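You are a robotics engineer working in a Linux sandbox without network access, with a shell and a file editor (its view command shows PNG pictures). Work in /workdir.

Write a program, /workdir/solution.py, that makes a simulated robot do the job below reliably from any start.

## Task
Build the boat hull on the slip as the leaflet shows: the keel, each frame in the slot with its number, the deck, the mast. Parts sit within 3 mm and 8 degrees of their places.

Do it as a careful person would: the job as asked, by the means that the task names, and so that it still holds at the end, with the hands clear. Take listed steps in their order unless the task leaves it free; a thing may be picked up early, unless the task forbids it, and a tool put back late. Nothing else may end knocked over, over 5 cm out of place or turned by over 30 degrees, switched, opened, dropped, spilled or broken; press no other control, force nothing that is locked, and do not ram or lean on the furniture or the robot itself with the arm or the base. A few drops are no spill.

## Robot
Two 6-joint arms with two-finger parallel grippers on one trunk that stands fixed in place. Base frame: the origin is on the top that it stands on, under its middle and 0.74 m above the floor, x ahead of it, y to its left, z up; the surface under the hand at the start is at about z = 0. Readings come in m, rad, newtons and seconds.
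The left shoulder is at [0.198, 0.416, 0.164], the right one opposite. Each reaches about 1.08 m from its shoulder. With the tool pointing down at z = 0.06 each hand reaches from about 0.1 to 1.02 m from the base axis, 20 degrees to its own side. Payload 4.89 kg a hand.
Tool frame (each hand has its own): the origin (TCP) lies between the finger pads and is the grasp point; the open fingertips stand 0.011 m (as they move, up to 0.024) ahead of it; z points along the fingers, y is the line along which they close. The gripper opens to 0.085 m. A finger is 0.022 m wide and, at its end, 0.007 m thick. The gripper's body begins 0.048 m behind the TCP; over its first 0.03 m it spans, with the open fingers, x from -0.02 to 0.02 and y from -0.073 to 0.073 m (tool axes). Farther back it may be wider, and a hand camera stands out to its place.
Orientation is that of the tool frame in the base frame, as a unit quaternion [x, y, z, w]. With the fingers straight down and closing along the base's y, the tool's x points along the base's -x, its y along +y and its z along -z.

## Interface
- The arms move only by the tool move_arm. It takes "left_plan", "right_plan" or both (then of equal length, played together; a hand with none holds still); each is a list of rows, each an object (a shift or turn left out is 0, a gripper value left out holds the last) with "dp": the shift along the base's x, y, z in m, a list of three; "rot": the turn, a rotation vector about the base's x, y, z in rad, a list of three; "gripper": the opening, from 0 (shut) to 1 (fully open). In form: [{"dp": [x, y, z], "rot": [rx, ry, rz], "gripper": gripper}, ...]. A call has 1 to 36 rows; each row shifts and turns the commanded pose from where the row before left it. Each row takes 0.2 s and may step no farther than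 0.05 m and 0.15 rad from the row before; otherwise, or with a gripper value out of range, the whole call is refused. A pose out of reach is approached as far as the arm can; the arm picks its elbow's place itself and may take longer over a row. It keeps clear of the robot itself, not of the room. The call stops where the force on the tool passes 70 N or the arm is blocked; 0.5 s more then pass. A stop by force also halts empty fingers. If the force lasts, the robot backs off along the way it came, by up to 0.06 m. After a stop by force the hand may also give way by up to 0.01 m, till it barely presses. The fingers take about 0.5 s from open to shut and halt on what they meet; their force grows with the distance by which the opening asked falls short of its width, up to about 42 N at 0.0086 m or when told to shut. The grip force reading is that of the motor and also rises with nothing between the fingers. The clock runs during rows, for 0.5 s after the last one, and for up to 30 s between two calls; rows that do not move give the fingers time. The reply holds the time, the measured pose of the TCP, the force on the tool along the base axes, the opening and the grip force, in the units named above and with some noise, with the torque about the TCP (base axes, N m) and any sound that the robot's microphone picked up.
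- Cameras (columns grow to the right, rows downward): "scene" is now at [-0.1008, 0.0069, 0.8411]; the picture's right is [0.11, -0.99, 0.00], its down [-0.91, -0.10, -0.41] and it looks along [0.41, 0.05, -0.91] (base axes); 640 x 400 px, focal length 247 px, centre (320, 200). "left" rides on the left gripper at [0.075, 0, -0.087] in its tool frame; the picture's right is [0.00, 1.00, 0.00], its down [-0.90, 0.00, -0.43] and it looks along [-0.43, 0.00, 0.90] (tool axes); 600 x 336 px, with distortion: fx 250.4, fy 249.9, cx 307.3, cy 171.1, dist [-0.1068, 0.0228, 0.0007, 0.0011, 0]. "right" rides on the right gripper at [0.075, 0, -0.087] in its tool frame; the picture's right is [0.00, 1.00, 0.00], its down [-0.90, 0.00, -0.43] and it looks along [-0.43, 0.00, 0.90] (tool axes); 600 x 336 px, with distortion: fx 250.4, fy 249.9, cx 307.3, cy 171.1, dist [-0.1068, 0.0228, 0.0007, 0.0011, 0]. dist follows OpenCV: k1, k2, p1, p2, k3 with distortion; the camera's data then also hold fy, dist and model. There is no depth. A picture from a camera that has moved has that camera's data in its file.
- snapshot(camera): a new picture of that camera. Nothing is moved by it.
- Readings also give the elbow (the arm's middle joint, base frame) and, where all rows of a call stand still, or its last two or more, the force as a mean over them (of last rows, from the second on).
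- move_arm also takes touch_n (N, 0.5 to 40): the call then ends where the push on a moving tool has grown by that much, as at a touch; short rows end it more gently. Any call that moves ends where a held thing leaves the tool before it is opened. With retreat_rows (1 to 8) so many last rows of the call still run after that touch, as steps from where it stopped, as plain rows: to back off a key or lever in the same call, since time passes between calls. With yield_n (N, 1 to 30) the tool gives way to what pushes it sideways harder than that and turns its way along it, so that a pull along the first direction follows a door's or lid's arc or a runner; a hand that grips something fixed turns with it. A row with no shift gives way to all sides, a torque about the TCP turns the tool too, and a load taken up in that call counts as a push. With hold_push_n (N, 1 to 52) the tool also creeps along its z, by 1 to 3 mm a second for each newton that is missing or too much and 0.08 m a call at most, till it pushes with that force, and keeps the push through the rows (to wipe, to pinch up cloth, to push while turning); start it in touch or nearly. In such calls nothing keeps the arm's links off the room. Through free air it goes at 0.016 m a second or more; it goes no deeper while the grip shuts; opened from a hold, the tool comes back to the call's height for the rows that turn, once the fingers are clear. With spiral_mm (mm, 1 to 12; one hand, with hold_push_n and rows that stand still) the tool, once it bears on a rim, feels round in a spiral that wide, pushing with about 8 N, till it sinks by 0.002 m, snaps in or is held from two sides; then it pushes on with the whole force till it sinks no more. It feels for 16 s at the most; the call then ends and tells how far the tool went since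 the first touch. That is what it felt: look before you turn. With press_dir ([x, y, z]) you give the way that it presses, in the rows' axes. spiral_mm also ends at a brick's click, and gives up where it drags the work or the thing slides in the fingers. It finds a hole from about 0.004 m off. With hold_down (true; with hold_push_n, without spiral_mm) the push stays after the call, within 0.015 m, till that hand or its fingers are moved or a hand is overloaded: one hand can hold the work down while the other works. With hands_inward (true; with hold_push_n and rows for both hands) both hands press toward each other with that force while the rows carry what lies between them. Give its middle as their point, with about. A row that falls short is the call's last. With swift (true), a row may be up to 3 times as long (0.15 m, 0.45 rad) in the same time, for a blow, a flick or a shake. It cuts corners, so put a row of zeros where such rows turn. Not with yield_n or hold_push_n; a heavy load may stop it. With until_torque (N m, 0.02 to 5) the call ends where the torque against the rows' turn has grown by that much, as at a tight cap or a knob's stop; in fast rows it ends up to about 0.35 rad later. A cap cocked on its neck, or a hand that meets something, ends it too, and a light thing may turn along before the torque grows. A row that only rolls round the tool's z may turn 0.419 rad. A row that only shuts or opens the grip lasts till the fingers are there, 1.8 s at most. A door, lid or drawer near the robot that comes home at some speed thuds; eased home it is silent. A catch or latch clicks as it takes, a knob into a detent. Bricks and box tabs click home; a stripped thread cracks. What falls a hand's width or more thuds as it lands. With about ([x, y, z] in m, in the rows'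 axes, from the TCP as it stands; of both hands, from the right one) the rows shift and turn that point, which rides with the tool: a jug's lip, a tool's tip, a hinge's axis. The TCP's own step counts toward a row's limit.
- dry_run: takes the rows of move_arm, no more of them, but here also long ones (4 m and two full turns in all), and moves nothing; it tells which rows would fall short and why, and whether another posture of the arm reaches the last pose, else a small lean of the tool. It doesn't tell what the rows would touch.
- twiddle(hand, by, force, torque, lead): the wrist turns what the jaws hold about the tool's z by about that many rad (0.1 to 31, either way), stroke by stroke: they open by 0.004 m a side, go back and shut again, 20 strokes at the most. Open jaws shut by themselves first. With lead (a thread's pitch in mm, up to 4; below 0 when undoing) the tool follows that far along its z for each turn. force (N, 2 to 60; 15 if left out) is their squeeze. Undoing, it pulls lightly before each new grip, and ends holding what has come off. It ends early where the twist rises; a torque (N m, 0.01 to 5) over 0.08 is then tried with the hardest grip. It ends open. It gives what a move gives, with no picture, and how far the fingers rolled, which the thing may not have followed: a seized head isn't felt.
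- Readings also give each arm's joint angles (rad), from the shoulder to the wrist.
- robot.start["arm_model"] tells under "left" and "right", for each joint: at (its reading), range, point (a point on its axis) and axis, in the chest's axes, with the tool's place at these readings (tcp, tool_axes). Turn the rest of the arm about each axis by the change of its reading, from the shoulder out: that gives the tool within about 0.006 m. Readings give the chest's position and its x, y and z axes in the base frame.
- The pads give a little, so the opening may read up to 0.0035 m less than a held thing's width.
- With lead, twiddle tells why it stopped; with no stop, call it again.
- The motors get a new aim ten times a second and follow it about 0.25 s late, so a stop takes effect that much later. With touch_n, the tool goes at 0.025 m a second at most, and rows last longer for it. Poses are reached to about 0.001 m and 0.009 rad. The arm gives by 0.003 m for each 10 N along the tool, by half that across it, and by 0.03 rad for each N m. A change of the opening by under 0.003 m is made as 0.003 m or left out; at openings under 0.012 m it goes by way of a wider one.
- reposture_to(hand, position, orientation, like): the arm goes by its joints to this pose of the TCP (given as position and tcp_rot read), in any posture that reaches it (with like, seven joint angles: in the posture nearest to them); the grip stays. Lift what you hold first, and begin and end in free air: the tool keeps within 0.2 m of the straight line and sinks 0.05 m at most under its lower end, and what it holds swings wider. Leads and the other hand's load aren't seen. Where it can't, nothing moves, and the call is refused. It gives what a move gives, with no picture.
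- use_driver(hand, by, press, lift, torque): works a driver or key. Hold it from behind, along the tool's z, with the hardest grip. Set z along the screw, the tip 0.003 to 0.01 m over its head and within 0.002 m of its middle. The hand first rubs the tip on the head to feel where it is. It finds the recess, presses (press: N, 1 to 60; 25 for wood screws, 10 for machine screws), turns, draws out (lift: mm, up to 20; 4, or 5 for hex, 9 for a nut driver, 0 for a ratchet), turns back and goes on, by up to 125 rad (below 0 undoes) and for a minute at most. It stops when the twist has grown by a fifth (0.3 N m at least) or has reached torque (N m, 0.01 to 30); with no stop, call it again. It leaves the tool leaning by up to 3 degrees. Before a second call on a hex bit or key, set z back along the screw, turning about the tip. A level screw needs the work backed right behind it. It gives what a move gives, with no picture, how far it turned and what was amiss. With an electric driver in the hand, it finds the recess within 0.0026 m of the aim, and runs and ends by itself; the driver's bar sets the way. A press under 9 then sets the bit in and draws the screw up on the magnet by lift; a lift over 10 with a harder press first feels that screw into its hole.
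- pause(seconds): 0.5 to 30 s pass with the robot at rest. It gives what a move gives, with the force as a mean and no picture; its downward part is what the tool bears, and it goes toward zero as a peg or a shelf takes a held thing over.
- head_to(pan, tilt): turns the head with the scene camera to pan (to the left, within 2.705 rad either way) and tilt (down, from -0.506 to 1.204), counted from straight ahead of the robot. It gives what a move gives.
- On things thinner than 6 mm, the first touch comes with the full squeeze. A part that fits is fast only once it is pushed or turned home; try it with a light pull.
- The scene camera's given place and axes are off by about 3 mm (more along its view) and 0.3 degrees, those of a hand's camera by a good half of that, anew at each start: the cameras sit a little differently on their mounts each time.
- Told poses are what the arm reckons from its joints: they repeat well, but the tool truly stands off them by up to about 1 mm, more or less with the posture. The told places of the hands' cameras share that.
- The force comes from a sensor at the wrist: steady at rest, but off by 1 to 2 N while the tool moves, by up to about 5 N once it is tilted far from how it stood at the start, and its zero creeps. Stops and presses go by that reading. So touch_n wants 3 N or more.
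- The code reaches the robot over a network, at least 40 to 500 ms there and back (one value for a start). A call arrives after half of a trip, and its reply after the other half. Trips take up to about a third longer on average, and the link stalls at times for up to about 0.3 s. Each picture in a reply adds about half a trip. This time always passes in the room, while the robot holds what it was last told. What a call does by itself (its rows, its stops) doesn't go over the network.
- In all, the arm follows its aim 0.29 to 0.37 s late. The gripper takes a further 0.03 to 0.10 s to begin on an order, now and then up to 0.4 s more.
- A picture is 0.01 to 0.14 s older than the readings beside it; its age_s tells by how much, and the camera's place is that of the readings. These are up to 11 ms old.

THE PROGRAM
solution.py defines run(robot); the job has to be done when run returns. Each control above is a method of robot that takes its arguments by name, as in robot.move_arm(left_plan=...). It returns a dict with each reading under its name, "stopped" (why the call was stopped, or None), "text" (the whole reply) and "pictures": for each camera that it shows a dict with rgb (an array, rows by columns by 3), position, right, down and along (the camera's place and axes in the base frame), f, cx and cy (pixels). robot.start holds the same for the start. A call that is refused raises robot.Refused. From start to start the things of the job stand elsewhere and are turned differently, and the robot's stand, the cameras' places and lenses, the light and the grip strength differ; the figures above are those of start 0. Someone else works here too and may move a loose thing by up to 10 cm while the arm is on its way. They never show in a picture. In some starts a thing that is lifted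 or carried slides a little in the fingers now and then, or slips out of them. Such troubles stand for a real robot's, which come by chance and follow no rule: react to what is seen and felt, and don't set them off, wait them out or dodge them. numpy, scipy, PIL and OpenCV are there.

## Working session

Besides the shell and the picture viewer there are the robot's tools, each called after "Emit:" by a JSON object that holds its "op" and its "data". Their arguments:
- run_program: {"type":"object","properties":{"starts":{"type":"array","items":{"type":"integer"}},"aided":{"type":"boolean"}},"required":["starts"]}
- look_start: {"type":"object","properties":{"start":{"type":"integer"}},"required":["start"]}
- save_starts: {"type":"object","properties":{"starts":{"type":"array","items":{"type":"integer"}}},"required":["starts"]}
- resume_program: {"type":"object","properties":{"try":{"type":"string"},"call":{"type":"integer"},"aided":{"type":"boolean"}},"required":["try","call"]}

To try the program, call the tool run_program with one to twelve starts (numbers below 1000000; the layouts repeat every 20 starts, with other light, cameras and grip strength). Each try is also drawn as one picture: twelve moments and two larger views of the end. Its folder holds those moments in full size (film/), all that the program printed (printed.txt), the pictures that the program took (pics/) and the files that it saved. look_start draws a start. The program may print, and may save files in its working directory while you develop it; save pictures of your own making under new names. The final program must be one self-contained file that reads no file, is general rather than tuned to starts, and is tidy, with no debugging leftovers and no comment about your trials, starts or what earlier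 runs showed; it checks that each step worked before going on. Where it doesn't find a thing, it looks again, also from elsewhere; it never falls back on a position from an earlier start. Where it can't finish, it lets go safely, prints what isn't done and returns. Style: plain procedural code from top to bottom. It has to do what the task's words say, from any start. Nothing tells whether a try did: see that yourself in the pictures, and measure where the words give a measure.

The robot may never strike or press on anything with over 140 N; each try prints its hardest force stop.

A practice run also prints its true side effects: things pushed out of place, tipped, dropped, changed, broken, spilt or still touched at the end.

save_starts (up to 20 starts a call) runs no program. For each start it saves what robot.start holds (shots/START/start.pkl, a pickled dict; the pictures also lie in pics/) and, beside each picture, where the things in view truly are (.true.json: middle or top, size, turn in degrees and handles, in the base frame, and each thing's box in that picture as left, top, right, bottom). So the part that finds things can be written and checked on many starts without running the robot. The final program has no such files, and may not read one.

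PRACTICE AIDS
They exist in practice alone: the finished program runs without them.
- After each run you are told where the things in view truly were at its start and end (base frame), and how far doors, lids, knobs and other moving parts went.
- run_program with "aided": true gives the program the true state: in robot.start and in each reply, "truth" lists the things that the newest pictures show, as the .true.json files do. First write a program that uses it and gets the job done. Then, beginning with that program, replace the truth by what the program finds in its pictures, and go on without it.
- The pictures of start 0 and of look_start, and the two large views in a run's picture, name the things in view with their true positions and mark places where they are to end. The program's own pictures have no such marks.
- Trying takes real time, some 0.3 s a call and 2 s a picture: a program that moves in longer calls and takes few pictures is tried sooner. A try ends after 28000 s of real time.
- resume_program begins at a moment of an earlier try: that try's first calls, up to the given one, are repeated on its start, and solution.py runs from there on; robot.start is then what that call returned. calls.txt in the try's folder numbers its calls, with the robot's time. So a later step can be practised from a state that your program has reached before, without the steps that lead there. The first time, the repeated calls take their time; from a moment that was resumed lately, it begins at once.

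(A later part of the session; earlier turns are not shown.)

```bash
cd /workdir && cat src/c_motion.py src/d_grips.py
```

```text
# ---------------------------------------------------------------- the arms' reach, and what is in their way

ARM = {hand: {"tool": np.eye(4), "gap": FULL_GAP, "part": None, "hold": None} for hand in HANDS}
ROOM = {"sides": (-0.6, 0.6), "y": np.array([0.0]), "far": np.array([0.8])}  # the free bench, till it is measured
DOWN = pose(pitch=np.pi)
WRIST_BACK, WRIST_ASIDE, WRIST_LINK = 0.242, 0.134, 0.1
UPPER_ARM, FOREARM, SHOULDER_HEIGHT = 0.425, 0.392, 0.164
HAND_BALLS = [(0, 0, -0.262), (0, 0, -0.19), (0, 0, -0.14), (0.06, 0, -0.105), (-0.02, 0, -0.105), (0, 0.03, -0.06),
              (0, -0.03, -0.06), (0, 0, -0.01)]
RADII = np.repeat([0.07, 0.06, 0.055, 0.04, 0.045, 0.04], [2, 3, 11, 15, 2, 5])
UPPER, LIMB, GRIPPER = slice(0, 14), slice(0, 32), slice(29, None)  # parts of that row of balls
CAMERA = pose(0.075, 0, -0.087, pitch=-0.443)  # on the tool; it looks along its z


def known_world():
    """Every thing's pose, with the parts that the hands hold."""
    world = dict(WHERE)
    world.update({arm["part"]: arm["tool"] @ arm["hold"] for arm in ARM.values() if arm["part"]})
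    return world


def arm_axes(hand, heading):
    """The foot of the arm, the way that it points, and the side to which its shoulder and wrist stand out."""
    ahead = np.array([np.cos(heading), np.sin(heading), 0])
    return np.array([0.06, 0.42 * SIDE[hand], 0]), ahead, SIDE[hand] * np.cross(ahead, UP)


def posture(hand, tool):
    """The tool's pose in the arm's own terms: heading, radius, height, pitch, lean and roll."""
    x, y, _ = apply(tool, (0, 0, -WRIST_BACK)) - arm_axes(hand, 0)[0]
    radius = np.sqrt(max(x * x + y * y - WRIST_ASIDE ** 2, 0))
    heading = np.arctan2(y, x) + SIDE[hand] * np.arctan2(WRIST_ASIDE, radius)
    turn = (pose(yaw=-heading) @ tool @ DOWN)[:3, :3]
    return np.array([heading, radius, tool[2, 3], np.arctan2(turn[0, 2], turn[2, 2]),
                     np.arcsin(np.clip(-turn[1, 2], -1, 1)), np.arctan2(turn[1, 0], turn[1, 1])])


def tool_at(hand, state):
    foot, ahead, aside = arm_axes(hand, state[0])
    tool = pose(yaw=state[0], pitch=state[3], roll=state[4]) @ pose(yaw=state[5]) @ DOWN
    tool[:3, 3] = foot + state[1] * ahead + WRIST_ASIDE * aside + WRIST_BACK * tool[:3, 2]
    tool[2, 3] = state[2]
    return tool


def links(hand, tool):
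    """The middles of the balls that make up the arm and the hand, and the posture; None where it is out of reach."""
    state = posture(hand, tool)
    foot, ahead, aside = arm_axes(hand, state[0])
    wrist = apply(tool, (0, 0, -WRIST_BACK))
    bend = wrist - WRIST_LINK * (np.cos(state[3]) * ahead - np.sin(state[3]) * UP)
    shoulder = foot + SHOULDER_HEIGHT * UP
    out, up = (bend - shoulder) @ ahead, (bend - shoulder) @ UP
    span = np.hypot(out, up)
    if not 0.13 < span < 0.8 or state[1] < 0.03 or abs(state[4]) > 1.2 or abs(state[5]) > 2.95 or abs(state[0]) > 2.8:
        return None
    slope = np.arctan2(up, out) + np.arccos((UPPER_ARM ** 2 + span ** 2 - FOREARM ** 2) / (2 * UPPER_ARM * span))
    elbow = shoulder + UPPER_ARM * (np.cos(slope) * ahead + np.sin(slope) * UP)
    end = shoulder + out * ahead + up * UP
    runs = ((foot + 0.075 * UP, shoulder, 2), (shoulder + 0.05 * aside, shoulder + 0.158 * aside, 3),
            (shoulder + 0.138 * aside, elbow + 0.138 * aside, 9), (elbow + 0.03 * aside, elbow + 0.09 * aside, 2),
            (elbow, end, 9), (end + 0.04 * aside, bend, 3), ((bend + wrist) / 2, wrist, 2))
    balls = [np.linspace(*run) for run in runs] + [apply(tool, HAND_BALLS)]
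    return np.vstack(balls), state


def gaps_between(balls, part, other_balls, other_part):
    """The least distance between a part of one arm and a part of another, or of the same."""
    between = np.linalg.norm(balls[part, None] - other_balls[other_part], axis=2)
    return (between - RADII[part, None] - RADII[other_part]).min()


def strain(hand, tool):
    """How awkward the pose is for the arm: 0 when easy, infinite when out of reach or into the robot itself."""
    arm = links(hand, tool)
    if arm is None:
        return np.inf
    balls, state = arm
    room = min(gaps_between(balls, GRIPPER, balls, UPPER), (np.linalg.norm(balls[:, :2], axis=1) - RADII).min() - 0.04)
    if room < 0:
        return np.inf
    return 20 * max(0.04 - room, 0) + max(abs(state[5]) - 2.5, 0) + max(abs(state[4]) - 0.8, 0)


def box_corners(boxes):
    return np.array([corner for box in boxes for corner in itertools.product(box[0:2], box[2:4], box[4:6])])


def hand_cloud(gap):
    """Points on the hand's surface, in the tool frame."""
    grids = [np.meshgrid(*[np.linspace(low, high, 2 + int((high - low) / 9)) for low, high in box.reshape(3, 2)])
             for box in hand_boxes(gap)]
    return np.vstack([np.stack(grid, -1).reshape(-1, 3) for grid in grids]) * MM


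def distance_to_boxes(points, boxes):
    low, high = boxes[:, 0::2], boxes[:, 1::2]
    points = points[((points > low.min(0) - 0.03) & (points < high.max(0) + 0.03)).all(1)][:, None]
    outside = np.maximum(low - points, points - high)
    return (np.linalg.norm(np.maximum(outside, 0), axis=2) + np.minimum(outside.max(2), 0)).min(initial=0.03)


def padded_boxes(gap):
    """The hand's boxes in m, with some more room round all but the fingers."""
    boxes = hand_boxes(gap)
    boxes[4:] += np.outer([1.5, 1.5, 3, 5, 5], [-1, 1] * 3)
    return boxes * MM


def obstacles(hand, without=(), other_tool=None, other_hand=True):
    """What this hand and its load must keep clear of: a cloud of points, and the other arm, where it is or will be."""
    other = ARM[OTHER[hand]]
    tool = other["tool"] if other_tool is None else other_tool
    clouds = [apply(place, SHAPE[name]["cloud"]) for name, place in WHERE.items() if name not in without]
    if other_hand:
        clouds += [apply(tool, points) for points in (hand_cloud(other["gap"]), load_of(OTHER[hand])) if points is not None]
    cloud, arm = np.vstack(clouds + [[(0, 0, -1)]]), other_hand and links(OTHER[hand], tool)
    return {"cloud": cloud, "tree": cKDTree(cloud), "arm": arm[0] if arm else np.full((len(RADII), 3), -1.0)}


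def room_at(points):
    """How far the points are from the bench top, from its sides, and from what stands at its back."""
    x, y, z = points.T
    back = np.minimum(np.interp(y, ROOM["y"], ROOM["far"]) + 0.7 * z, ROOM["far"].max())
    return np.minimum.reduce([z, y - ROOM["sides"][0], ROOM["sides"][1] - y, 0.8 * (back - x)])


def clearance(hand, tool, gap, others, load=None):
    """The least distance, up to 0.03 m, of the hand, its arm and its load (points in the tool frame) from all else."""
    arm = links(hand, tool)
    if arm is None:
        return -1
    balls, boxes = arm[0], padded_boxes(gap)
    corners = apply(tool, box_corners(boxes))
    near = others["cloud"][others["cloud"][:, 2] > corners[:, 2].min() - 0.03]
    distances = [distance_to_boxes(apply(inv(tool), near), boxes), room_at(corners).min(),
                 (room_at(balls) - RADII)[LIMB][2:].min() - 0.01,
                 (others["tree"].query(balls[LIMB], distance_upper_bound=0.11)[0] - RADII[LIMB]).min() - 5 * MM,
                 gaps_between(balls, LIMB, others["arm"], slice(None)) - 0.015,
                 gaps_between(balls, GRIPPER, others["arm"], LIMB) - 0.015]
    if load is not None:
        points = apply(tool, load)
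        distances += [room_at(points).min(), others["tree"].query(points, distance_upper_bound=0.04)[0].min() - 2 * MM]
        for limb, part in ((balls, UPPER), (others["arm"], LIMB)):
            distances.append((np.linalg.norm(points[:, None] - limb[part], axis=2) - RADII[part]).min() - 0.01)
    return min(distances)


def load_of(hand):
    arm = ARM[hand]
    return apply(arm["hold"], SHAPE[arm["part"]]["cloud"][::3]) if arm["part"] else None


def effort(one, other):
    """The size of a move, in rows at full speed."""
    step = untwist(inv(one) @ other)
    return max(np.linalg.norm(step[:3]) / 0.04, np.linalg.norm(step[3:]) / 0.125)


def path_through(hand, states):
    """Tool poses, about half a row apart, through these postures."""
    path = [tool_at(hand, states[0])]
    for one, other in zip(states, states[1:]):
        count = int(max(2 * effort(tool_at(hand, one), tool_at(hand, other)), 16 * abs(other[5] - one[5]))) + 1
        path += [tool_at(hand, state) for state in np.linspace(one, other, count + 1)[1:]]
    return path


def ways(hand, start, goal):
    """Paths from start to goal: the direct one, ones that rise, swing wide or roll early or late, then random ones."""
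    first, last = posture(hand, start), posture(hand, goal)
    yield path_through(hand, [first, last])
    for rise, bulge, rolled in sorted(itertools.product((0, 0.025, 0.05, 0.09, 0.14, 0.2), (0, 0.07, -0.05), (0.5, 0, 1)),
                                      key=lambda way: way[0] + 0.6 * abs(way[1]) + 0.05 * abs(way[2] - 0.5)):
        up, down = first.copy(), last.copy()
        up[2] = down[2] = max(first[2], last[2]) + rise
        middle = (up + down) / 2 + (0, bulge, 0, 0, 0, (rolled - 0.5) * (last[5] - first[5]))
        yield path_through(hand, [first, up, middle, down, last])
    for size in np.linspace(0.3, 1.3, 250):
        detours = size * (RANDOM.normal(size=(2, 6)) * (0.3, 0.07, 0.05, 0.3, 0.3, 0.4) + (0, 0, 0.06, 0, 0, 0))
        yield path_through(hand, [first, first + detours[0], last + detours[1], last])


# ---------------------------------------------------------------- moving

def note(reply):
    for hand, arm in ARM.items():
        arm["tool"] = rigid(Rotation.from_quat(reply[hand + "_tcp_rot"]).as_matrix(), reply[hand + "_position"])
        arm["gap"] = max(reply[hand + "_finger_gap"], 0.0)


def rows_along(path):
    return [{"dp": (other[:3, 3] - one[:3, 3]).tolist(), "rot": untwist(other @ inv(one))[3:].tolist()}
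            for one, other in zip(path, path[1:])]


def in_reach(robot, hand, path):
    """Whether the robot itself finds that the hand can follow the path, which begins where the hand is."""
    picked = np.unique(np.linspace(0, len(path) - 1, 20).round().astype(int))
    try:
        text = robot.dry_run(**{hand + "_plan": rows_along([path[index] for index in picked])})["text"]
    except robot.Refused as refusal:
        log("dry refused", refusal)
        return False
    log("dry", hand, np.round(path[-1][:3, 3], 3), text[:200]) if "fall short" in text else None
    return "fall short" not in text


def play(robot, hand, rows, **options):
    """Runs the rows. Returns whether they all ran, and the part in the hand, if any, is still there."""
    arm, stopped = ARM[hand], None
    for begin in range(0, len(rows), 36):
        try:
            reply = robot.move_arm(**{hand + "_plan": rows[begin:begin + 36]}, **options)
        except robot.Refused as refusal:
            print("A move of the %s hand was refused: %s" % (hand, refusal))
            return False
        note(reply)
        stopped = reply["stopped"]
        if stopped:
            break
    if arm["part"] and (arm["gap"] < 2 * MM or "left the tool" in str(stopped)):
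        print("The %s slipped out of the %s hand." % (arm["part"], hand))
        LOST[arm["part"]] = (arm["tool"] @ arm["hold"])[:3, 3]
        arm["part"] = None
        note(robot.pause(seconds=1))
        return False
    return not stopped


def follow(robot, hand, path, gap=None, speed=1.0, **options):
    """Takes the hand along the path, starting and ending gently."""
    along = np.r_[0, np.cumsum([effort(one, other) + 1e-9 for one, other in zip(path, path[1:])])]
    count = int(along[-1] / speed) + 2 if along[-1] > 0.3 else 1
    pace = np.minimum(np.minimum(np.arange(count), np.arange(count)[::-1]) + 0.5, 1)
    poses = [path[0]]
    for index in np.interp(np.cumsum(pace) / pace.sum() * along[-1], along, np.arange(len(path))):
        before = min(int(index), len(path) - 2)
        poses.append(path[before] @ twist((index - before) * untwist(inv(path[before]) @ path[before + 1])))
    rows = rows_along(poses) + [{}]
    if gap is not None:
        rows[0]["gripper"] = min(gap / FULL_GAP, 1.0)
    return play(robot, hand, rows, **options)


def slide(robot, hand, shift, speed=0.6, **options):
    """Moves the hand in a straight line."""
    tool = ARM[hand]["tool"]
    return follow(robot, hand, [tool, shifted(tool, shift)], speed=speed, **options)


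def set_gap(robot, hand, gap):
    return play(robot, hand, [{"gripper": min(gap / FULL_GAP, 1.0)}])


def travel(robot, hand, goal, gap=None, margin=0.015):
    """Takes the hand to the goal by the first way that is clear. Returns whether it got there."""
    arm, others, load = ARM[hand], obstacles(hand), load_of(hand)
    widest = max(arm["gap"], gap or 0)
    start_room, goal_room = (clearance(hand, tool, widest, others, load) for tool in (arm["tool"], goal))
    refused = 0
    for path in ways(hand, arm["tool"], goal):
        gone = np.r_[0, np.cumsum([0.04 * effort(one, other) for one, other in zip(path, path[1:])])]
        wanted = np.minimum(np.minimum(start_room + 0.15 * gone, goal_room + 0.15 * (gone[-1] - gone)), margin) - 2 * MM
        if all(clearance(hand, path[index], widest, others, load) >= wanted[index] and strain(hand, path[index]) < np.inf
               for index in RANDOM.permutation(len(path))):
            if in_reach(robot, hand, path):
                return follow(robot, hand, path, gap) and effort(arm["tool"], goal) < 0.25
            refused += 1
            if refused == 6:
                break
    log("no way", hand, np.round(goal[:3, 3], 3), "start room %.3f goal room %.3f" % (start_room, goal_room))
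    return False


def park(robot, hand):
    """Takes an empty hand out of the way, high over its own side; not so far while unseen things may meet its shoulder."""
    for x, y, z in ((0.4, 0.36 if WHERE else 0.29, 0.33), (0.42, 0.28, 0.35), (0.45, 0.22, 0.38)):
        goal = pose(x, y * SIDE[hand], z, pitch=0.3) @ DOWN
        if effort(ARM[hand]["tool"], goal) < 0.25 or travel(robot, hand, goal, FULL_GAP):
            return True
    return False


# ---------------------------------------------------------------- ways to hold each part

X, Y, Z = np.eye(3)


def grips_at(contact, closing, approach, width, depth, cost, leans=(0,), spare=18):
    """Grips on two faces width apart (mm) round the contact point, with the fingertips going depth past it.

    The tool comes along approach, leaning about the closing axis, with its camera on either side.
    """
    grips = []
    for lean, side in itertools.product(leans, (1, -1)):
        along = Rotation.from_rotvec(lean * closing).apply(approach)
        axes = np.array([np.cross(side * closing, along), side * closing, along]).T
        place = np.array(contact) * MM + along * (depth * MM - tip_reach(width * MM))
        grips.append({"tool": rigid(axes, place), "width": width * MM, "gap": min((width + spare) * MM, FULL_GAP),
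                      "cost": cost + 0.8 * abs(lean)})
    return grips


def edge_grips(contact, closing, width, cost):
    """Grips across a plate from either of its faces, for a plate that lies."""
    return [grip for side in (1, -1) for depth, extra in ((9, 0), (6, 0.15), (4, 0.3), (2.3, 0.5), (1.2, 0.9))
            for grip in grips_at(contact, closing, side * Y, width, depth, cost + extra, spare=14)
            + grips_at(contact, closing, side * Y, width, depth - 2, cost + extra + 0.3, (-0.3, 0.3), spare=14)]


def keel_grips():
    grips = []
    for x, cost in ((-31, 0), (57, 0.6), (-75, 0.6)):
        grips += grips_at((x, 0, 56), Y, -Z, 6, 30, cost) + grips_at((x, 0, 44), Y, -Z, 6, 12, cost + 0.2, (-0.5, 0.5))
        grips += grips_at((x, 0, 56), Y, -Z, 6, 18, cost + 0.4)
    for x, cost in ((-75, 0.8), (57, 0.9), (-31, 0.8)):
        grips += edge_grips((x, 0, 28), Z, 56, cost)
    return grips


def frame_grips(width):
    half = width / 2
    grips = grips_at((0, 0, 60), Y, -Z, 6, 17, 0.3) + grips_at((0, 0, 52), Y, -Z, 6, 7, 0.4, (-0.4, 0.4))
    for side in (1, -1):
        for x, cost in ((17, 0), (24, 0.1)):
            grips += grips_at((side * x, 0, 60), Y, -Z, 6, 29, cost) if x + 8 < half else []
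        grips += grips_at((side * (half - 8), 0, 50), Y, -Z, 6, 10, 0.4, side * np.array([0, 0.4, 0.8, 1.2]))
        grips += grips_at((side * (half - 4), 0, 52), Y, -Z, 6, 6, 0.7, side * np.array([0.4, 0.8, 1.2]))
        grips += grips_at((side * half, 0, 35), Y, -side * X, 6, 14, 1.2, (0, 0.6, -0.6))
    grips += grips_at((0, 0, 0), Y, Z, 6, 22, 1.4)
    if width <= 80:
        grips += grips_at((0, 0, 50), X, -Z, width, 10, 0.9 + width / 100, (0, -0.35, 0.35, -0.7, 0.7), spare=12)
        grips += edge_grips((0, 0, 47), X, width, 0.4 + width / 100)
    for x in (0, -0.13 * width, 0.13 * width):
        grips += edge_grips((x, 0, 30), Z, 60, 1 + abs(x) / 100)
    return grips


def deck_grips():
    grips = []
    for x, cost in ((-25, 0), (-55, 0.4)):
        grips += grips_at((x, 0, 25), Y, -Z, 40, 18, cost, spare=24) + grips_at((x, 0, 25), Y, -Z, 40, 11, cost + 0.5)
        grips += grips_at((x, 0, 23), Y, -Z, 40, 11, cost + 0.3, (-0.8, -0.4, 0.4, 0.8), spare=24)
    for x, width in ((-105, 70), (62, 70)):
        for side in (1, -1):
            grips += grips_at((x, 0, 2), Y, side * Z, width, 8, 1.5, (0, -0.5, 0.5, -0.9, 0.9))
    for side in (1, -1):
        grips += grips_at((25, side * 45, 2), Z, -side * Y, 4, 20, 1.2, (0, -0.6, 0.6))
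    return grips


def mast_grips():
    grips = []
    for turn in likenesses("mast")[:6]:
        closing = turn[:3, 1]
        grips += grips_at((0, 0, 150), closing, -Z, 8.4, 15, 0, spare=22)
        for z, cost in ((150, 0.2), (115, 0.3), (80, 0.8)):
            grips += grips_at((0, 0, z), closing, -Z, 9, 8, cost, (-0.8, -0.4, 0.4, 0.8), spare=22)
            grips += grips_at((0, 0, z), closing, -Z, 9, -2, cost + 0.5, (-0.9, 0.9), spare=22)
            grips += grips_at((0, 0, z), closing, -Z, 9, 3, cost + 0.2, (-np.pi / 2, np.pi / 2), spare=22)
    return grips


def usable(name, grips):
    """The grips in which nothing but the pads meets the part, the best first."""
    return sorted((grip for grip in grips if distance_to_boxes(apply(inv(grip["tool"]), SHAPE[name]["cloud"]),
                                                               hand_boxes(grip["gap"]) * MM) > MM),
                  key=lambda grip: grip["cost"])


GRIPS = {"keel": keel_grips(), "deck": deck_grips(), "mast": mast_grips()}
GRIPS.update({name: frame_grips(width) for name, width in zip(FRAMES, FRAME_WIDTH)})
GRIPS = {name: usable(name, grips) for name, grips in GRIPS.items()}

# How far above its seat each part first meets something.
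ENTRY = {"keel": 0.038, "deck": 0.009, "mast": 0.048, **dict.fromkeys(FRAMES, 0.04)}
HOVER = 0.025
BACK_OFF = 0.05
RELEASE = 0.009


def seat_of(name, world):
    base, place = SEAT[name]
    return world[base] @ place


def backed(tool, distance=BACK_OFF):
    return tool @ pose(z=-distance)


def cost_to_reach(hand, tool, gaps, others):
    """The strain of closing in on this pose along the fingers; infinite where something is in the way."""
    cost = max(strain(hand, tool), strain(hand, backed(tool)))
    clear = cost < np.inf and all(clearance(hand, tool, gap, others) > 0.4 * MM for gap in gaps) and all(
        clearance(hand, backed(tool, distance), gaps[-1], others) > MM for distance in (0.02, BACK_OFF))
    return cost if clear else np.inf


def ways_to_seat(hand, name, hold, width, others):
    """The turns of the part in its seat with which this hold can put it there, as (cost, turn), the best first."""
    options = []
    for turn in likenesses(name):
        tool = seat_of(name, WHERE) @ turn @ inv(hold)
        above = shifted(tool, (ENTRY[name] + HOVER) * UP)
        if tool[2, 2] < -0.3 and strain(hand, above) < np.inf:
            cost = cost_to_reach(hand, tool, (width + RELEASE,), others) + 0.06 * abs(posture(hand, tool)[5])
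            if cost < np.inf and clearance(hand, above, width, others) > 5 * MM:
                options.append((cost, turn))
    return sorted(options, key=lambda option: option[0])


def second_grips(hand, name, hold, gap, others):
    """The grips by which this hand could take the part from the other's hold, and seat it, as (cost, grip)."""
    giver = apply(inv(hold), hand_cloud(gap))
    options = []
    for index, grip in enumerate(GRIPS[name]):
        cosine = grip["tool"][:3, 2] @ hold[2, :3]
        if grip["tool"][2, 2] < -0.3 and -0.6 < cosine < 0.5 and all(
                distance_to_boxes(apply(inv(backed(grip["tool"], distance)), giver), padded_boxes(grip["gap"])) > 2 * MM
                for distance in (0, 0.025)):
            if (hand, index) not in others:
                others[hand, index] = ways_to_seat(hand, name, inv(grip["tool"]), grip["width"], others)
            options += [(grip["cost"] + cost, grip) for cost, _ in others[hand, index][:1]]
    return sorted(options, key=lambda option: option[0])


def ways_to_take(name):
    """Hands and grips that can take the part where it is and get it to its seat, the best first."""
    others = obstacles("left", (name,), other_hand=False)
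    takes = []
    for hand, grip in itertools.product(HANDS, GRIPS[name]):
        tool = WHERE[name] @ grip["tool"]
        if tool[2, 2] < -0.3:
            cost = grip["cost"] + cost_to_reach(hand, tool, (grip["width"], grip["gap"]), others)
            cost += 0.5 * (1 + tool[2, 2]) - 0.5 * SIDE[hand] * tool[1, 3] + 0.06 * abs(posture(hand, tool)[5])
            takes += [(cost, hand, grip)] if cost < np.inf else []
    takes.sort(key=lambda take: take[0])
    options = []
    for cost, hand, grip in takes[:60]:
        seats = ways_to_seat(hand, name, inv(grip["tool"]), grip["width"], others)
        options += [(cost + seat[0], hand, grip) for seat in seats[:1]]
    for cost, hand, grip in takes[:0 if len(options) > 3 else 24]:
        seconds = second_grips(OTHER[hand], name, inv(grip["tool"]), grip["width"] + 0.014, others)
        options += [(cost + 1.5 + second[0], hand, grip) for second in seconds[:1]]
    log("takes", len(takes), "options", len(options))
    return [option[1:] for option in sorted(options, key=lambda option: option[0])]
```

```bash
cd /workdir && cat src/e_job.py
```

```text
# ---------------------------------------------------------------- looking

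BASES = ("slip", "rack", "board")
RIDES = {}  # the base that a part stands on
GOOD = 0.55  # a model that fits worse than this is not where the thing is
SURE = 0.7  # a part that was searched for has to fit this well from near by
ON_BENCH = spread_of((4, 4, 0.2), (0.08, 0.08, 1.5))
IN_PLACE = spread_of((1.5, 1.5, 0.3), (0.15, 0.15, 0.5))
IN_HAND = spread_of((4, 0.7, 6), (1.2, 3.5, 1))
ANYHOW = spread_of(4, 3)


def look(robot, hand):
    picture = robot.snapshot(camera=hand)["pictures"][hand]
    return develop(picture, hand, {name: (arm["tool"], arm["gap"]) for name, arm in ARM.items()})


def middle_of(name, world):
    return world[name] @ pose(*SHAPE[name]["middle"])


def look_at(robot, hand, focus, earlier=(), axis=None, elevation=0.95, distance=0.25, other_tool=None):
    """Takes the empty hand where it sees the focus, from another side than in the earlier views, and looks.

    It looks about along the axis, if one is given, and leaves room for the other hand to go on to other_tool.
    Returns a list with the view, or an empty one.
    """
    others, later, options = obstacles(hand), obstacles(hand, other_tool=other_tool), []
    for azimuth, steeper, farther in itertools.product(np.arange(18) * 20 * DEG, (0, 0.25, 0.5), (0, 0.05, 0.11)):
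        rise = elevation + steeper
        ray = np.array([np.cos(azimuth) * np.cos(rise), np.sin(azimuth) * np.cos(rise), np.sin(rise)])
        tool = pose(yaw=azimuth + np.pi, pitch=rise - 1.27) @ DOWN
        tool[:3, 3] = focus + (distance + farther) * ray - tool[:3, :3] @ CAMERA[:3, 3]
        cost = strain(hand, tool) + 2 * steeper + 8 * farther + 0.02 * effort(ARM[hand]["tool"], tool)
        cost += sum(12 * max(ray @ unit(view["told"][:3, 3] - focus) - 0.7, 0) for view in earlier)
        if axis is not None:
            cost += 3 * abs(abs(unit(ray[:2]) @ unit(axis[:2])) - 0.93)
        if cost < np.inf:
            sight = focus + np.outer(np.linspace(0.04, distance, 16), ray)
            options.append((cost + 0.3 * (others["tree"].query(sight)[0] < 0.012).sum(), tool))
    clear = (tool for _, tool in sorted(options, key=lambda option: option[0])
             if all(clearance(hand, tool, FULL_GAP, each) > 0.018 for each in (others, later)))
    for tool in itertools.islice(clear, 6):
        if travel(robot, hand, tool, FULL_GAP):
            return [look(robot, hand)]
    return []


def look_over_bench(robot, again=0):
    """Pictures of the whole bench by both hands; when it is done again, from somewhat other places."""
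    views = []
    for hand in HANDS + HANDS[:1]:
        park(robot, hand)
    for hand in HANDS:
        for x, y, z, pitch in ((0.4, 0.12, 0.33, 0.44), (0.4, 0.22, 0.35, -0.25), (0.4, 0.29, 0.33, 0.3)):
            tool = pose(x + 0.04 * (again % 2), SIDE[hand] * y, z, 0.35 * ((again + 1) % 3 - 1), pitch)
            if travel(robot, hand, tool @ DOWN, FULL_GAP):
                views.append(look(robot, hand))
    return views


def measure_room(views):
    """Finds how far the free bench goes to both sides, and to the leaflet and the wall at its back."""
    xs, ys = np.arange(0.2, 0.9, 0.01), np.arange(-0.9, 0.9, 0.01)
    grid = np.stack(np.meshgrid(xs, ys, [0.0], indexing="ij"), -1)[:, :, 0]
    free, other = np.zeros(grid.shape[:2], bool), np.zeros(grid.shape[:2], bool)
    for view in views:
        at = pixels(view, apply(inv(eye(view)), grid))
        bench = read(cv2.blur(evidence(view, WHERE)[..., 1], (3, 3)), at) * (read(draw(view, WHERE)["face"], at, FINE) == 0)
        free |= bench > 0.7
        other |= bench < -0.7
    blocked = cv2.morphologyEx((other & ~free).astype(np.uint8), cv2.MORPH_OPEN, np.ones((3, 3), np.uint8)) > 0
    walled = blocked[xs < 0.45].mean(0) > 0.6
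    ROOM["sides"] = (ys[walled & (ys < -0.4)].max(initial=-0.9) + 0.015, ys[walled & (ys > 0.4)].min(initial=0.9) - 0.015)
    inside = (ys > ROOM["sides"][0]) & (ys < ROOM["sides"][1])
    far = np.where(blocked & (xs > 0.4)[:, None], xs[:, None], xs[-1]).min(0)[inside] - 0.01
    far = np.minimum(far, np.percentile(far, 75))
    ROOM["y"], ROOM["far"] = ys[inside], np.minimum(far, np.minimum(np.roll(far, 1), np.roll(far, -1)))
    log("room", np.round(ROOM["sides"], 2), np.round(ROOM["far"][::6], 2).tolist())


def with_riders(base):
    return [base] + [name for name in PARTS if RIDES.get(name) == base]


def level(base):
    """Takes it that the base, with what stands on it, lies flat on the bench."""
    x, y, _ = WHERE[base][:3, 3]
    change = pose(x, y, 0, np.arctan2(WHERE[base][1, 0], WHERE[base][0, 0])) @ inv(WHERE[base])
    WHERE.update({name: change @ WHERE[name] for name in with_riders(base)})


def pooled(quality, names):
    """How well these things fit together, and by how much their edges speak for them in all."""
    fits, counts = np.array([quality[name] for name in names]).T
    return fits @ counts / max(counts.sum(), 1), (fits - 0.5) @ counts


def rests(name, world):
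    """Whether a part can lie like this: on the free bench or on another thing, and not sunk into the bench."""
    cloud = apply(world[name], SHAPE[name]["cloud"])
    under = np.vstack([apply(place, SHAPE[other]["cloud"]) for other, place in world.items() if other != name]
                      + [cloud * (1, 1, 0)])
    return (cloud[:, 2].min() > -6 * MM and cKDTree(under).query(cloud)[0].min() < 8 * MM
            and room_at(cloud.mean(0, keepdims=True) + 0.01 * UP)[0] > 0)


def best_fitting(views, names, places, candidates, spread):
    """Of the candidate poses of the first of names, the one that fits best, as (quality, poses of these things)."""
    best = (0, 0, {})
    for candidate in candidates:
        world = {**known_world(), **{name: candidate @ place for name, place in zip(names, places)}}
        world, quality = fit(views, world, [(names, middle_of(names[0], world), spread)], sweeps=(7,))
        log("   candidate", names[0], np.round(middle_of(names[0], world)[:3, 3], 3), np.round(pooled(quality, names), 2).tolist(), off(names[0], world), names[0] in BASES or rests(names[0], world))
        if pooled(quality, names)[1] > best[1] and (names[0] in BASES or rests(names[0], world)):
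            best = (*pooled(quality, names), {name: world[name] for name in names})
    return best[0], best[2]


def find_base(views, base):
    """Finds the slip, the rack or the board, with the parts that stand on it: where it was, or else anywhere."""
    names = with_riders(base)
    if base in WHERE:
        level(base)
        guesses, places = [WHERE[base]], [inv(WHERE[base]) @ WHERE[name] for name in names]
    else:
        guesses, places = [], [np.eye(4)] + [HOLDER[name] for name in names[1:]]
    quality, poses = best_fitting(views, names, places, guesses, ON_BENCH)
    if quality < SURE:
        rest = {name: place for name, place in known_world().items() if name not in names}
        found = search(names, places, views, rest, ((0.05, -0.65), (0.62, 0.65)), standing=0)
        quality, poses = best_fitting(views, names, places, guesses + found, ON_BENCH)
    if quality > GOOD:
        WHERE.update(poses)
    return quality > GOOD


def find_part(views, name, near=None, reach=0.35, needed=GOOD):
    """Finds a part that may lie anyhow: near a point, or else anywhere on the bench."""
    guesses = [WHERE.pop(name)] if name in WHERE else []
    low, high = (0.03, ROOM["sides"][0]), (min(ROOM["far"].max(), 0.7), ROOM["sides"][1])
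    zone = (low, high) if near is None else np.clip([near[:2] - reach, near[:2] + reach], low, high)
    found = search([name], [np.eye(4)], views, WHERE, zone)
    quality, poses = best_fitting(views, [name], [np.eye(4)], guesses + found, ANYHOW)
    if quality > needed:
        WHERE.update(poses)
    return quality > needed


def sort_frames(views):
    """Tells the frames in the rack apart by their widths: exchanges pairs while that makes them fit better."""
    def merit(world):
        return pooled(fit(views, world, [(FRAMES, world["rack"], spread_of(0.5, 0.2))], sweeps=())[1], FRAMES)[1]

    best = merit(WHERE)
    for _ in range(5):
        trials = [{**WHERE, one: WHERE[other], other: WHERE[one]} for one, other in itertools.combinations(FRAMES, 2)]
        merits = [merit(world) for world in trials]
        log("frames", round(best), np.round(merits))
        if max(merits) <= best:
            break
        best = max(merits)
        WHERE.update(trials[np.argmax(merits)])


def take_stock(robot):
    """Finds everything on the bench, and how the cameras truly sit on the hands."""
    RIDES.update({"keel": "board", "mast": "board", **dict.fromkeys(FRAMES, "rack")})
    views = []
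    for again in range(3):
        views += look_over_bench(robot, again)
        if all([find_base(views, base) for base in BASES]):
            break
    else:
        return False
    find_part(views, "deck")
    measure_room(views)
    rack_views = []
    for hand in HANDS:
        own = min(BASES[1:], key=lambda base: -SIDE[hand] * WHERE[base][1, 3])
        for base in ("slip", own):
            close = []
            for _ in range(2):
                close += look_at(robot, hand, middle_of(base, WHERE)[:3, 3], close, elevation=0.9, distance=0.27,
                                 axis=WHERE[base][:3, 1] if base == "rack" else None)
            views += close
            rack_views += close if base == "rack" else []
        park(robot, hand)
    for base in BASES:
        level(base)
    world, _ = fit(views, WHERE, [([base], WHERE[base], ON_BENCH) for base in BASES], (5,), calibrate=True)
    WHERE.update({name: world[base] @ inv(WHERE[base]) @ WHERE[name] for base in BASES for name in with_riders(base)})
    log("mount", {hand: np.round(untwist(MOUNT[hand]) * 1000, 1).tolist() for hand in HANDS})
    sort_frames(rack_views or views)
    if not find_part(views, "deck"):
        LOST["deck"] = None
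    log("stock", [(name, off(name, WHERE)) for name in WHERE])
    return True


def look_again(robot, again):
    """Searches for the lost parts, and checks that all else is where it was."""
    views = look_over_bench(robot, again)
    for base in BASES:
        find_base(views, base)
    for name, near in list(LOST.items()):
        if find_part(views, name, near) or near is not None and find_part(views, name):
            look_closely(robot, name)
    if not LOST:
        names = [name for name in PARTS if RIDES.get(name) != "slip" or "deck" not in with_riders("slip")]
        for name in names:
            _, quality = fit(views, WHERE, [([name], middle_of(name, WHERE), IN_PLACE)], sweeps=())
            log("   check", name, np.round(quality[name], 2).tolist())
            if quality[name][0] < 0.4 and quality[name][1] > 150:
                forget(name)


def forget(name):
    LOST[name] = middle_of(name, WHERE)[:3, 3]
    RIDES.pop(name, None)
    del WHERE[name]


def look_closely(robot, name):
    """Settles how a part lies, from near by and from several sides."""
    focus, views = middle_of(name, WHERE)[:3, 3], []
    hand = "left" if focus[1] > 0 else "right"
    park(robot, OTHER[hand])
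    for _ in range(3):
        views += look_at(robot, hand, focus, views, elevation=0.85, distance=0.2 if name in FRAMES else 0.26)
    if views and find_part(views, name, focus, 0.08 if name in FRAMES else 0.18, SURE):
        LOST.pop(name, None)
        RIDES.pop(name, None)
    else:
        LOST[name] = focus


def hull_bodies(doubt=1):
    """The slip with what is built in, and the play of the keel on the slip and of the deck on the keel, to be fitted."""
    level("slip")
    names = with_riders("slip")
    bodies = [(names, WHERE["slip"], doubt * IN_PLACE)]
    if "keel" in names:
        bodies.append((names[1:], WHERE["keel"], spread_of((0.4, 0.05, 0.05), (0.3, 0.02, 0.03))))
    if "deck" in names:
        bodies.append((["deck"], WHERE["deck"], spread_of(0.3, 0.15)))
    return bodies


def measure_held(robot, hand, with_hull=True):
    """Measures by both cameras how the hand holds its part, and where the hull is. Returns whether they fit."""
    arm, views = ARM[hand], [look(robot, each) for each in HANDS]
    name = arm["part"]
    for doubt, sweeps in ((1, (14, 6)), (3, (30, 14, 6))):
        hull = hull_bodies(doubt) if with_hull else []
        world, quality = fit(views, known_world(), [([name], arm["tool"], doubt * IN_HAND)] + hull, sweeps)
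        log("   held", name, np.round(quality[name], 2).tolist(), with_hull and np.round(pooled(quality, hull[0][0]), 2).tolist(), off(name, world, with_hull))
        if quality[name][0] > GOOD and (not with_hull or pooled(quality, hull[0][0])[0] > GOOD):
            arm["hold"] = inv(arm["tool"]) @ world.pop(name)
            WHERE.update(world)
            return True
    return False


def measure_lying(view, name):
    """Measures where exactly a part is, with its base if it stands on one. Returns whether it is about there."""
    bodies = [([name], middle_of(name, WHERE), spread_of((1.5, 1.5, 0.7), 0.8))]
    if name in RIDES:
        level(RIDES[name])
        play = spread_of(0.4, 2.5) if name == "mast" else spread_of((1.5, 0.4, 0.2), (1, 0.3, 0.3))
        bodies = [(with_riders(RIDES[name]), WHERE[RIDES[name]], IN_PLACE), ([name], WHERE[name], play)]
    world, quality = fit([view], WHERE, bodies, sweeps=(8,))
    log("   before grip", np.round(quality[name], 2).tolist(), np.round(pooled(quality, bodies[0][0]), 2).tolist(), off(name, world))
    there = min(quality[name][0], pooled(quality, bodies[0][0])[0]) > GOOD
    if there:
        WHERE.update(world)
    return there


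def seat_error(name, world):
    """The shift and the turn by which the part's middle is off its seat, in the axes of the seat."""
    middle = pose(*SHAPE[name]["middle"])
    errors = [untwist(inv(seat_of(name, world) @ middle) @ world[name] @ turn @ middle) for turn in likenesses(name)]
    error = min(errors, key=lambda each: np.linalg.norm(each[3:]))
    return error * (1, 1, 1, 1, 1, name != "mast")


def seated(name, world):
    error = seat_error(name, world)
    log("   seat error", name, np.round(error[:3] / MM, 1), np.round(error[3:] / DEG, 1))
    return np.abs(error[:3]).max() < 2.2 * MM and np.linalg.norm(error[3:]) < (4 if name in FRAMES else 2) * DEG


# ---------------------------------------------------------------- handling a part

FAILED = {}  # how often a grip on each part has failed


def close_in(robot, hand, tool, grip):
    """Goes on from the backed-off pose to the grip and shuts the fingers. Returns whether they hold the part."""
    arm, start = ARM[hand], ARM[hand]["tool"]
    follow(robot, hand, [start, backed(tool)], speed=0.5)
    slide(robot, hand, tool[:3, 3] - arm["tool"][:3, 3], touch_n=10)
    short = np.linalg.norm(tool[:3, 3] - arm["tool"][:3, 3])
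    if short < 3 * MM:
        set_gap(robot, hand, 0)
        log("   shut on", arm["gap"], "for", grip["width"])
        if arm["gap"] > 2 * MM and -4 * MM < arm["gap"] - grip["width"] < 4 * MM:
            return True
        set_gap(robot, hand, grip["gap"])
    log("   missed, short", round(short, 4))
    slide(robot, hand, start[:3, 3] - arm["tool"][:3, 3])
    return False


def lift(robot, hand):
    """Raises the part straight up till it is clear of what was round it."""
    tool, others, load = ARM[hand]["tool"], obstacles(hand), load_of(hand)
    heights = np.arange(0.02, 0.13, 0.01)
    clear = (up for up in heights if clearance(hand, shifted(tool, up * UP), ARM[hand]["gap"], others, load) > 0.014)
    return slide(robot, hand, next(clear, heights[-1]) * UP, speed=0.4)


def pick_up(robot, name):
    """Takes the part from where it is, after a last look from right over it. Returns whether that went well."""
    options = ways_to_take(name)
    skip = min(FAILED.get(name, 0), len(options) // 2)
    for hand, grip in options[skip:skip + 10]:
        tool = WHERE[name] @ grip["tool"]
        log("take", name, hand, "cost", round(grip["cost"], 2), np.round(tool[:3, 3], 3), np.round(tool[:3, 2], 2))
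        park(robot, OTHER[hand])
        if not (travel(robot, hand, backed(tool), grip["gap"]) and in_reach(robot, hand, [ARM[hand]["tool"], tool])):
            continue
        if not measure_lying(look(robot, hand), name):
            return False
        if not close_in(robot, hand, WHERE[name] @ grip["tool"], grip):
            break
        ARM[hand].update(part=name, hold=inv(grip["tool"]))
        RIDES.pop(name, None)
        del WHERE[name]
        return lift(robot, hand)
    FAILED[name] = FAILED.get(name, 0) + 1
    return False


def let_go(robot, hand):
    """Opens the fingers a little and draws the hand back along them."""
    arm = ARM[hand]
    WHERE[arm["part"]] = arm["tool"] @ arm["hold"]
    arm["part"] = None
    set_gap(robot, hand, arm["gap"] + RELEASE)
    slide(robot, hand, -BACK_OFF * arm["tool"][:3, 2])


def meetings(giver, hold, grip):
    """Poses of the part at which both hands can hold it, with the two tools making a V, the easiest first."""
    taker = OTHER[giver]
    one, other = hold[2, :3], grip["tool"][:3, 2]
    down, across = unit(one + other), unit(other - one) * SIDE[giver]
    upright = rigid(np.array([np.cross(across, -down), across, -down]), (0, 0, 0)) @ pose(*-grip["tool"][:3, 3])
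    options = []
    for x, y, z, yaw, pitch, roll in itertools.product((0.34, 0.42), (0, 0.15, -0.15), (0.2, 0.27), (0, 0.5, -0.5, 1, -1),
                                                       (0, 0.4, -0.4), (0, 0.3, -0.3)):
        place = pose(x, y, z, yaw, pitch, roll) @ upright
        cost = strain(giver, place @ inv(hold))
        if cost < np.inf:
            cost += max(strain(taker, place @ grip["tool"]), strain(taker, backed(place @ grip["tool"])))
            options += [(cost + 4 * z + 0.2 * (abs(yaw) + abs(pitch) + abs(roll)), place)] if cost < np.inf else []
    return [place for _, place in sorted(options, key=lambda option: option[0])]


def hand_over(robot, giver):
    """Passes the part to the other hand, in a grip that can seat it. Returns whether it did."""
    taker, arm = OTHER[giver], ARM[giver]
    name, others = arm["part"], obstacles(giver, other_hand=False)
    park(robot, taker)
    for _, grip in second_grips(taker, name, arm["hold"], arm["gap"] + RELEASE, others)[:8]:
        clear = (place for place in meetings(giver, arm["hold"], grip)
                 if clearance(giver, place @ inv(arm["hold"]), arm["gap"], others, load_of(giver)) > 0.025
                 and clearance(taker, backed(place @ grip["tool"]), grip["gap"], others) > 0.02)
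        for place in itertools.islice(clear, 2):
            log("hand over", name, "cost", round(grip["cost"], 2), np.round(place[:3, 3], 3))
            if travel(robot, giver, place @ inv(arm["hold"])) and arm["part"]:
                tool = arm["tool"] @ arm["hold"] @ grip["tool"]
                if (travel(robot, taker, backed(tool), grip["gap"], margin=0.008)
                        and in_reach(robot, taker, [ARM[taker]["tool"], tool]) and measure_held(robot, giver, False)
                        and close_in(robot, taker, arm["tool"] @ arm["hold"] @ grip["tool"], grip)):
                    let_go(robot, giver)
                    del WHERE[name]
                    ARM[taker].update(part=name, hold=inv(grip["tool"]))
                    return park(robot, giver)
            if not arm["part"]:
                return False
            park(robot, taker)
    return False


def put_down(robot, hand):
    """Lays the part on a free spot of the bench, or failing that on what is under it, and lets go."""
    arm, others, load = ARM[hand], obstacles(hand), load_of(hand)
    drop = apply(arm["tool"], np.vstack([load, box_corners(hand_boxes(arm["gap"])) * MM]))[:, 2].min()
    spots = [shifted(arm["tool"], (x, y, 0.04 - drop)) for x in np.arange(-0.2, 0.21, 0.04) for y in np.arange(-0.4, 0.41, 0.04)]
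    free = (spot for spot in sorted(spots, key=lambda spot: effort(arm["tool"], spot))
            if strain(hand, spot) < 0.5 and clearance(hand, shifted(spot, -0.02 * UP), arm["gap"], others, load) > 0.018)
    any(travel(robot, hand, spot) or not arm["part"] for spot in itertools.islice(free, 3))
    name = arm["part"]
    if name:
        slide(robot, hand, -arm["tool"][2, 3] * UP, touch_n=5)
    if arm["part"]:
        let_go(robot, hand)
        forget(name)


def line_up(robot, hand, turn, height):
    """Brings the part straight over its seat, measuring after each move. Returns whether it is there."""
    arm = ARM[hand]
    name = arm["part"]
    for step in range(6):
        wanted = shifted(seat_of(name, WHERE) @ turn, height * UP)
        error = untwist(inv(wanted) @ arm["tool"] @ arm["hold"])
        if name == "mast":
            wanted, error[5] = wanted @ pose(yaw=error[5]), 0
        log("   line up", np.round(error[:3] / MM, 1), np.round(error[3:] / DEG, 2))
        level = np.linalg.norm(error[3:]) < (1 if name == "mast" or name in FRAMES else 0.5) * DEG
        if level and np.linalg.norm(error[:2]) < 0.5 * MM + 0.1 * MM * step and abs(error[2]) < 2 * MM:
            return True
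        goal = wanted @ inv(arm["hold"])
        if level:
            goal = shifted(arm["tool"], wanted[:3, 3] - (arm["tool"] @ arm["hold"])[:3, 3])
        if not (follow(robot, hand, [arm["tool"], goal], speed=0.4) and measure_held(robot, hand)):
            return False
    return np.linalg.norm(error[:2]) < 1.5 * MM


def carry_over_seat(robot, hand):
    """Carries the part to above its seat. Returns the turn with which it is to sit there, or None."""
    arm = ARM[hand]
    name = arm["part"]
    park(robot, OTHER[hand])
    for _, turn in ways_to_seat(hand, name, arm["hold"], arm["gap"], obstacles(hand, other_hand=False))[:4]:
        tool = seat_of(name, WHERE) @ turn @ inv(arm["hold"])
        if travel(robot, hand, shifted(tool, (ENTRY[name] + HOVER) * UP)) and in_reach(robot, hand, [arm["tool"], tool]):
            return turn
        if not arm["part"]:
            break
    return None


def lower_in(robot, hand, turn, push):
    """Lines the part up and lowers it till it bears. Returns whether it is in its seat; if not, raises it again."""
    arm = ARM[hand]
    name = arm["part"]
    if line_up(robot, hand, turn, ENTRY[name] + 5 * MM):
        slide(robot, hand, -(ENTRY[name] + 7.5 * MM) * UP, touch_n=push)
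        if arm["part"] and measure_held(robot, hand) and seated(name, known_world()):
            return True
    if arm["part"]:
        height = (arm["tool"] @ arm["hold"])[2, 3] - seat_of(name, WHERE)[2, 3]
        slide(robot, hand, max(ENTRY[name] + 0.012 - height, 0.003) * UP, speed=0.4)
    return False


def put_in(robot, hand):
    """Puts the part into its seat while the other hand watches, if need be from several sides. Returns whether it sits."""
    arm, views = ARM[hand], []
    name = arm["part"]
    for push in (8, 12, 16):
        turn = carry_over_seat(robot, hand) if arm["part"] else None
        if turn is None:
            break
        seat = seat_of(name, WHERE)
        views += look_at(robot, OTHER[hand], apply(seat, (0, 0, ENTRY[name] + 0.02)), views, arm["tool"][:3, 1], 0.6,
                         0.25 if name in FRAMES else 0.28, seat @ turn @ inv(arm["hold"]))
        for _ in range(2):
            if arm["part"] and not measure_held(robot, hand):
                find_base([look(robot, each) for each in HANDS], "slip")
                break
            if arm["part"] and lower_in(robot, hand, turn, push):
                let_go(robot, hand)
                return check_seated(robot, name)
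    return False


def check_seated(robot, name):
    """Looks with both hands, from where they are, at the part that was just let go, and at those built in before."""
    bodies = hull_bodies() + [([name], middle_of(name, WHERE), spread_of(1.5, 1))]
    world, quality = fit([look(robot, hand) for hand in HANDS], WHERE, bodies, sweeps=(8,))
    log("   let go", {key: np.round(value, 2).tolist() for key, value in quality.items()}, off(name, world, True))
    if quality[name][0] < GOOD:
        forget(name)
        return False
    WHERE.update(world)
    if seated(name, WHERE):
        RIDES[name] = "slip"
    for frame in FRAMES if name in FRAMES else ():
        if frame in quality and quality[frame][0] < 0.4 and quality[frame][1] > 100:
            forget(frame)
    return name in RIDES


# ---------------------------------------------------------------- the job

def build_in(robot, name):
    """Gets one part into its seat, from wherever it is or falls to. Returns whether it sits there."""
    for attempt in range(12):
        hand = next((hand for hand in HANDS if ARM[hand]["part"]), None)
        log("==", name, "attempt", attempt, "hand", hand, "lost", list(LOST))
        if hand:
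            if put_in(robot, hand):
                return True
            if ARM[hand]["part"] and not hand_over(robot, hand) and ARM[hand]["part"]:
                put_down(robot, hand)
        elif name in LOST:
            look_again(robot, attempt)
        elif seated(name, WHERE):
            RIDES[name] = "slip"
            return True
        elif not pick_up(robot, name) and name in WHERE:
            LOST[name] = middle_of(name, WHERE)[:3, 3]
    return False


def missing_parts():
    return [name for name in PARTS if RIDES.get(name) != "slip"]


def run(robot):
    note(robot.start)
    if not take_stock(robot):
        print("Not done: the slip, the rack and the board were not all found. Nothing was touched.")
        return
    for _ in range(len(PARTS) + 3):
        if not missing_parts() or not build_in(robot, missing_parts()[0]):
            break
    for hand in HANDS:
        if ARM[hand]["part"]:
            put_down(robot, hand)
    for hand in HANDS:
        park(robot, hand)
    print("Not done: %s." % ", ".join(missing_parts()) if missing_parts() else "The hull is built.")
```

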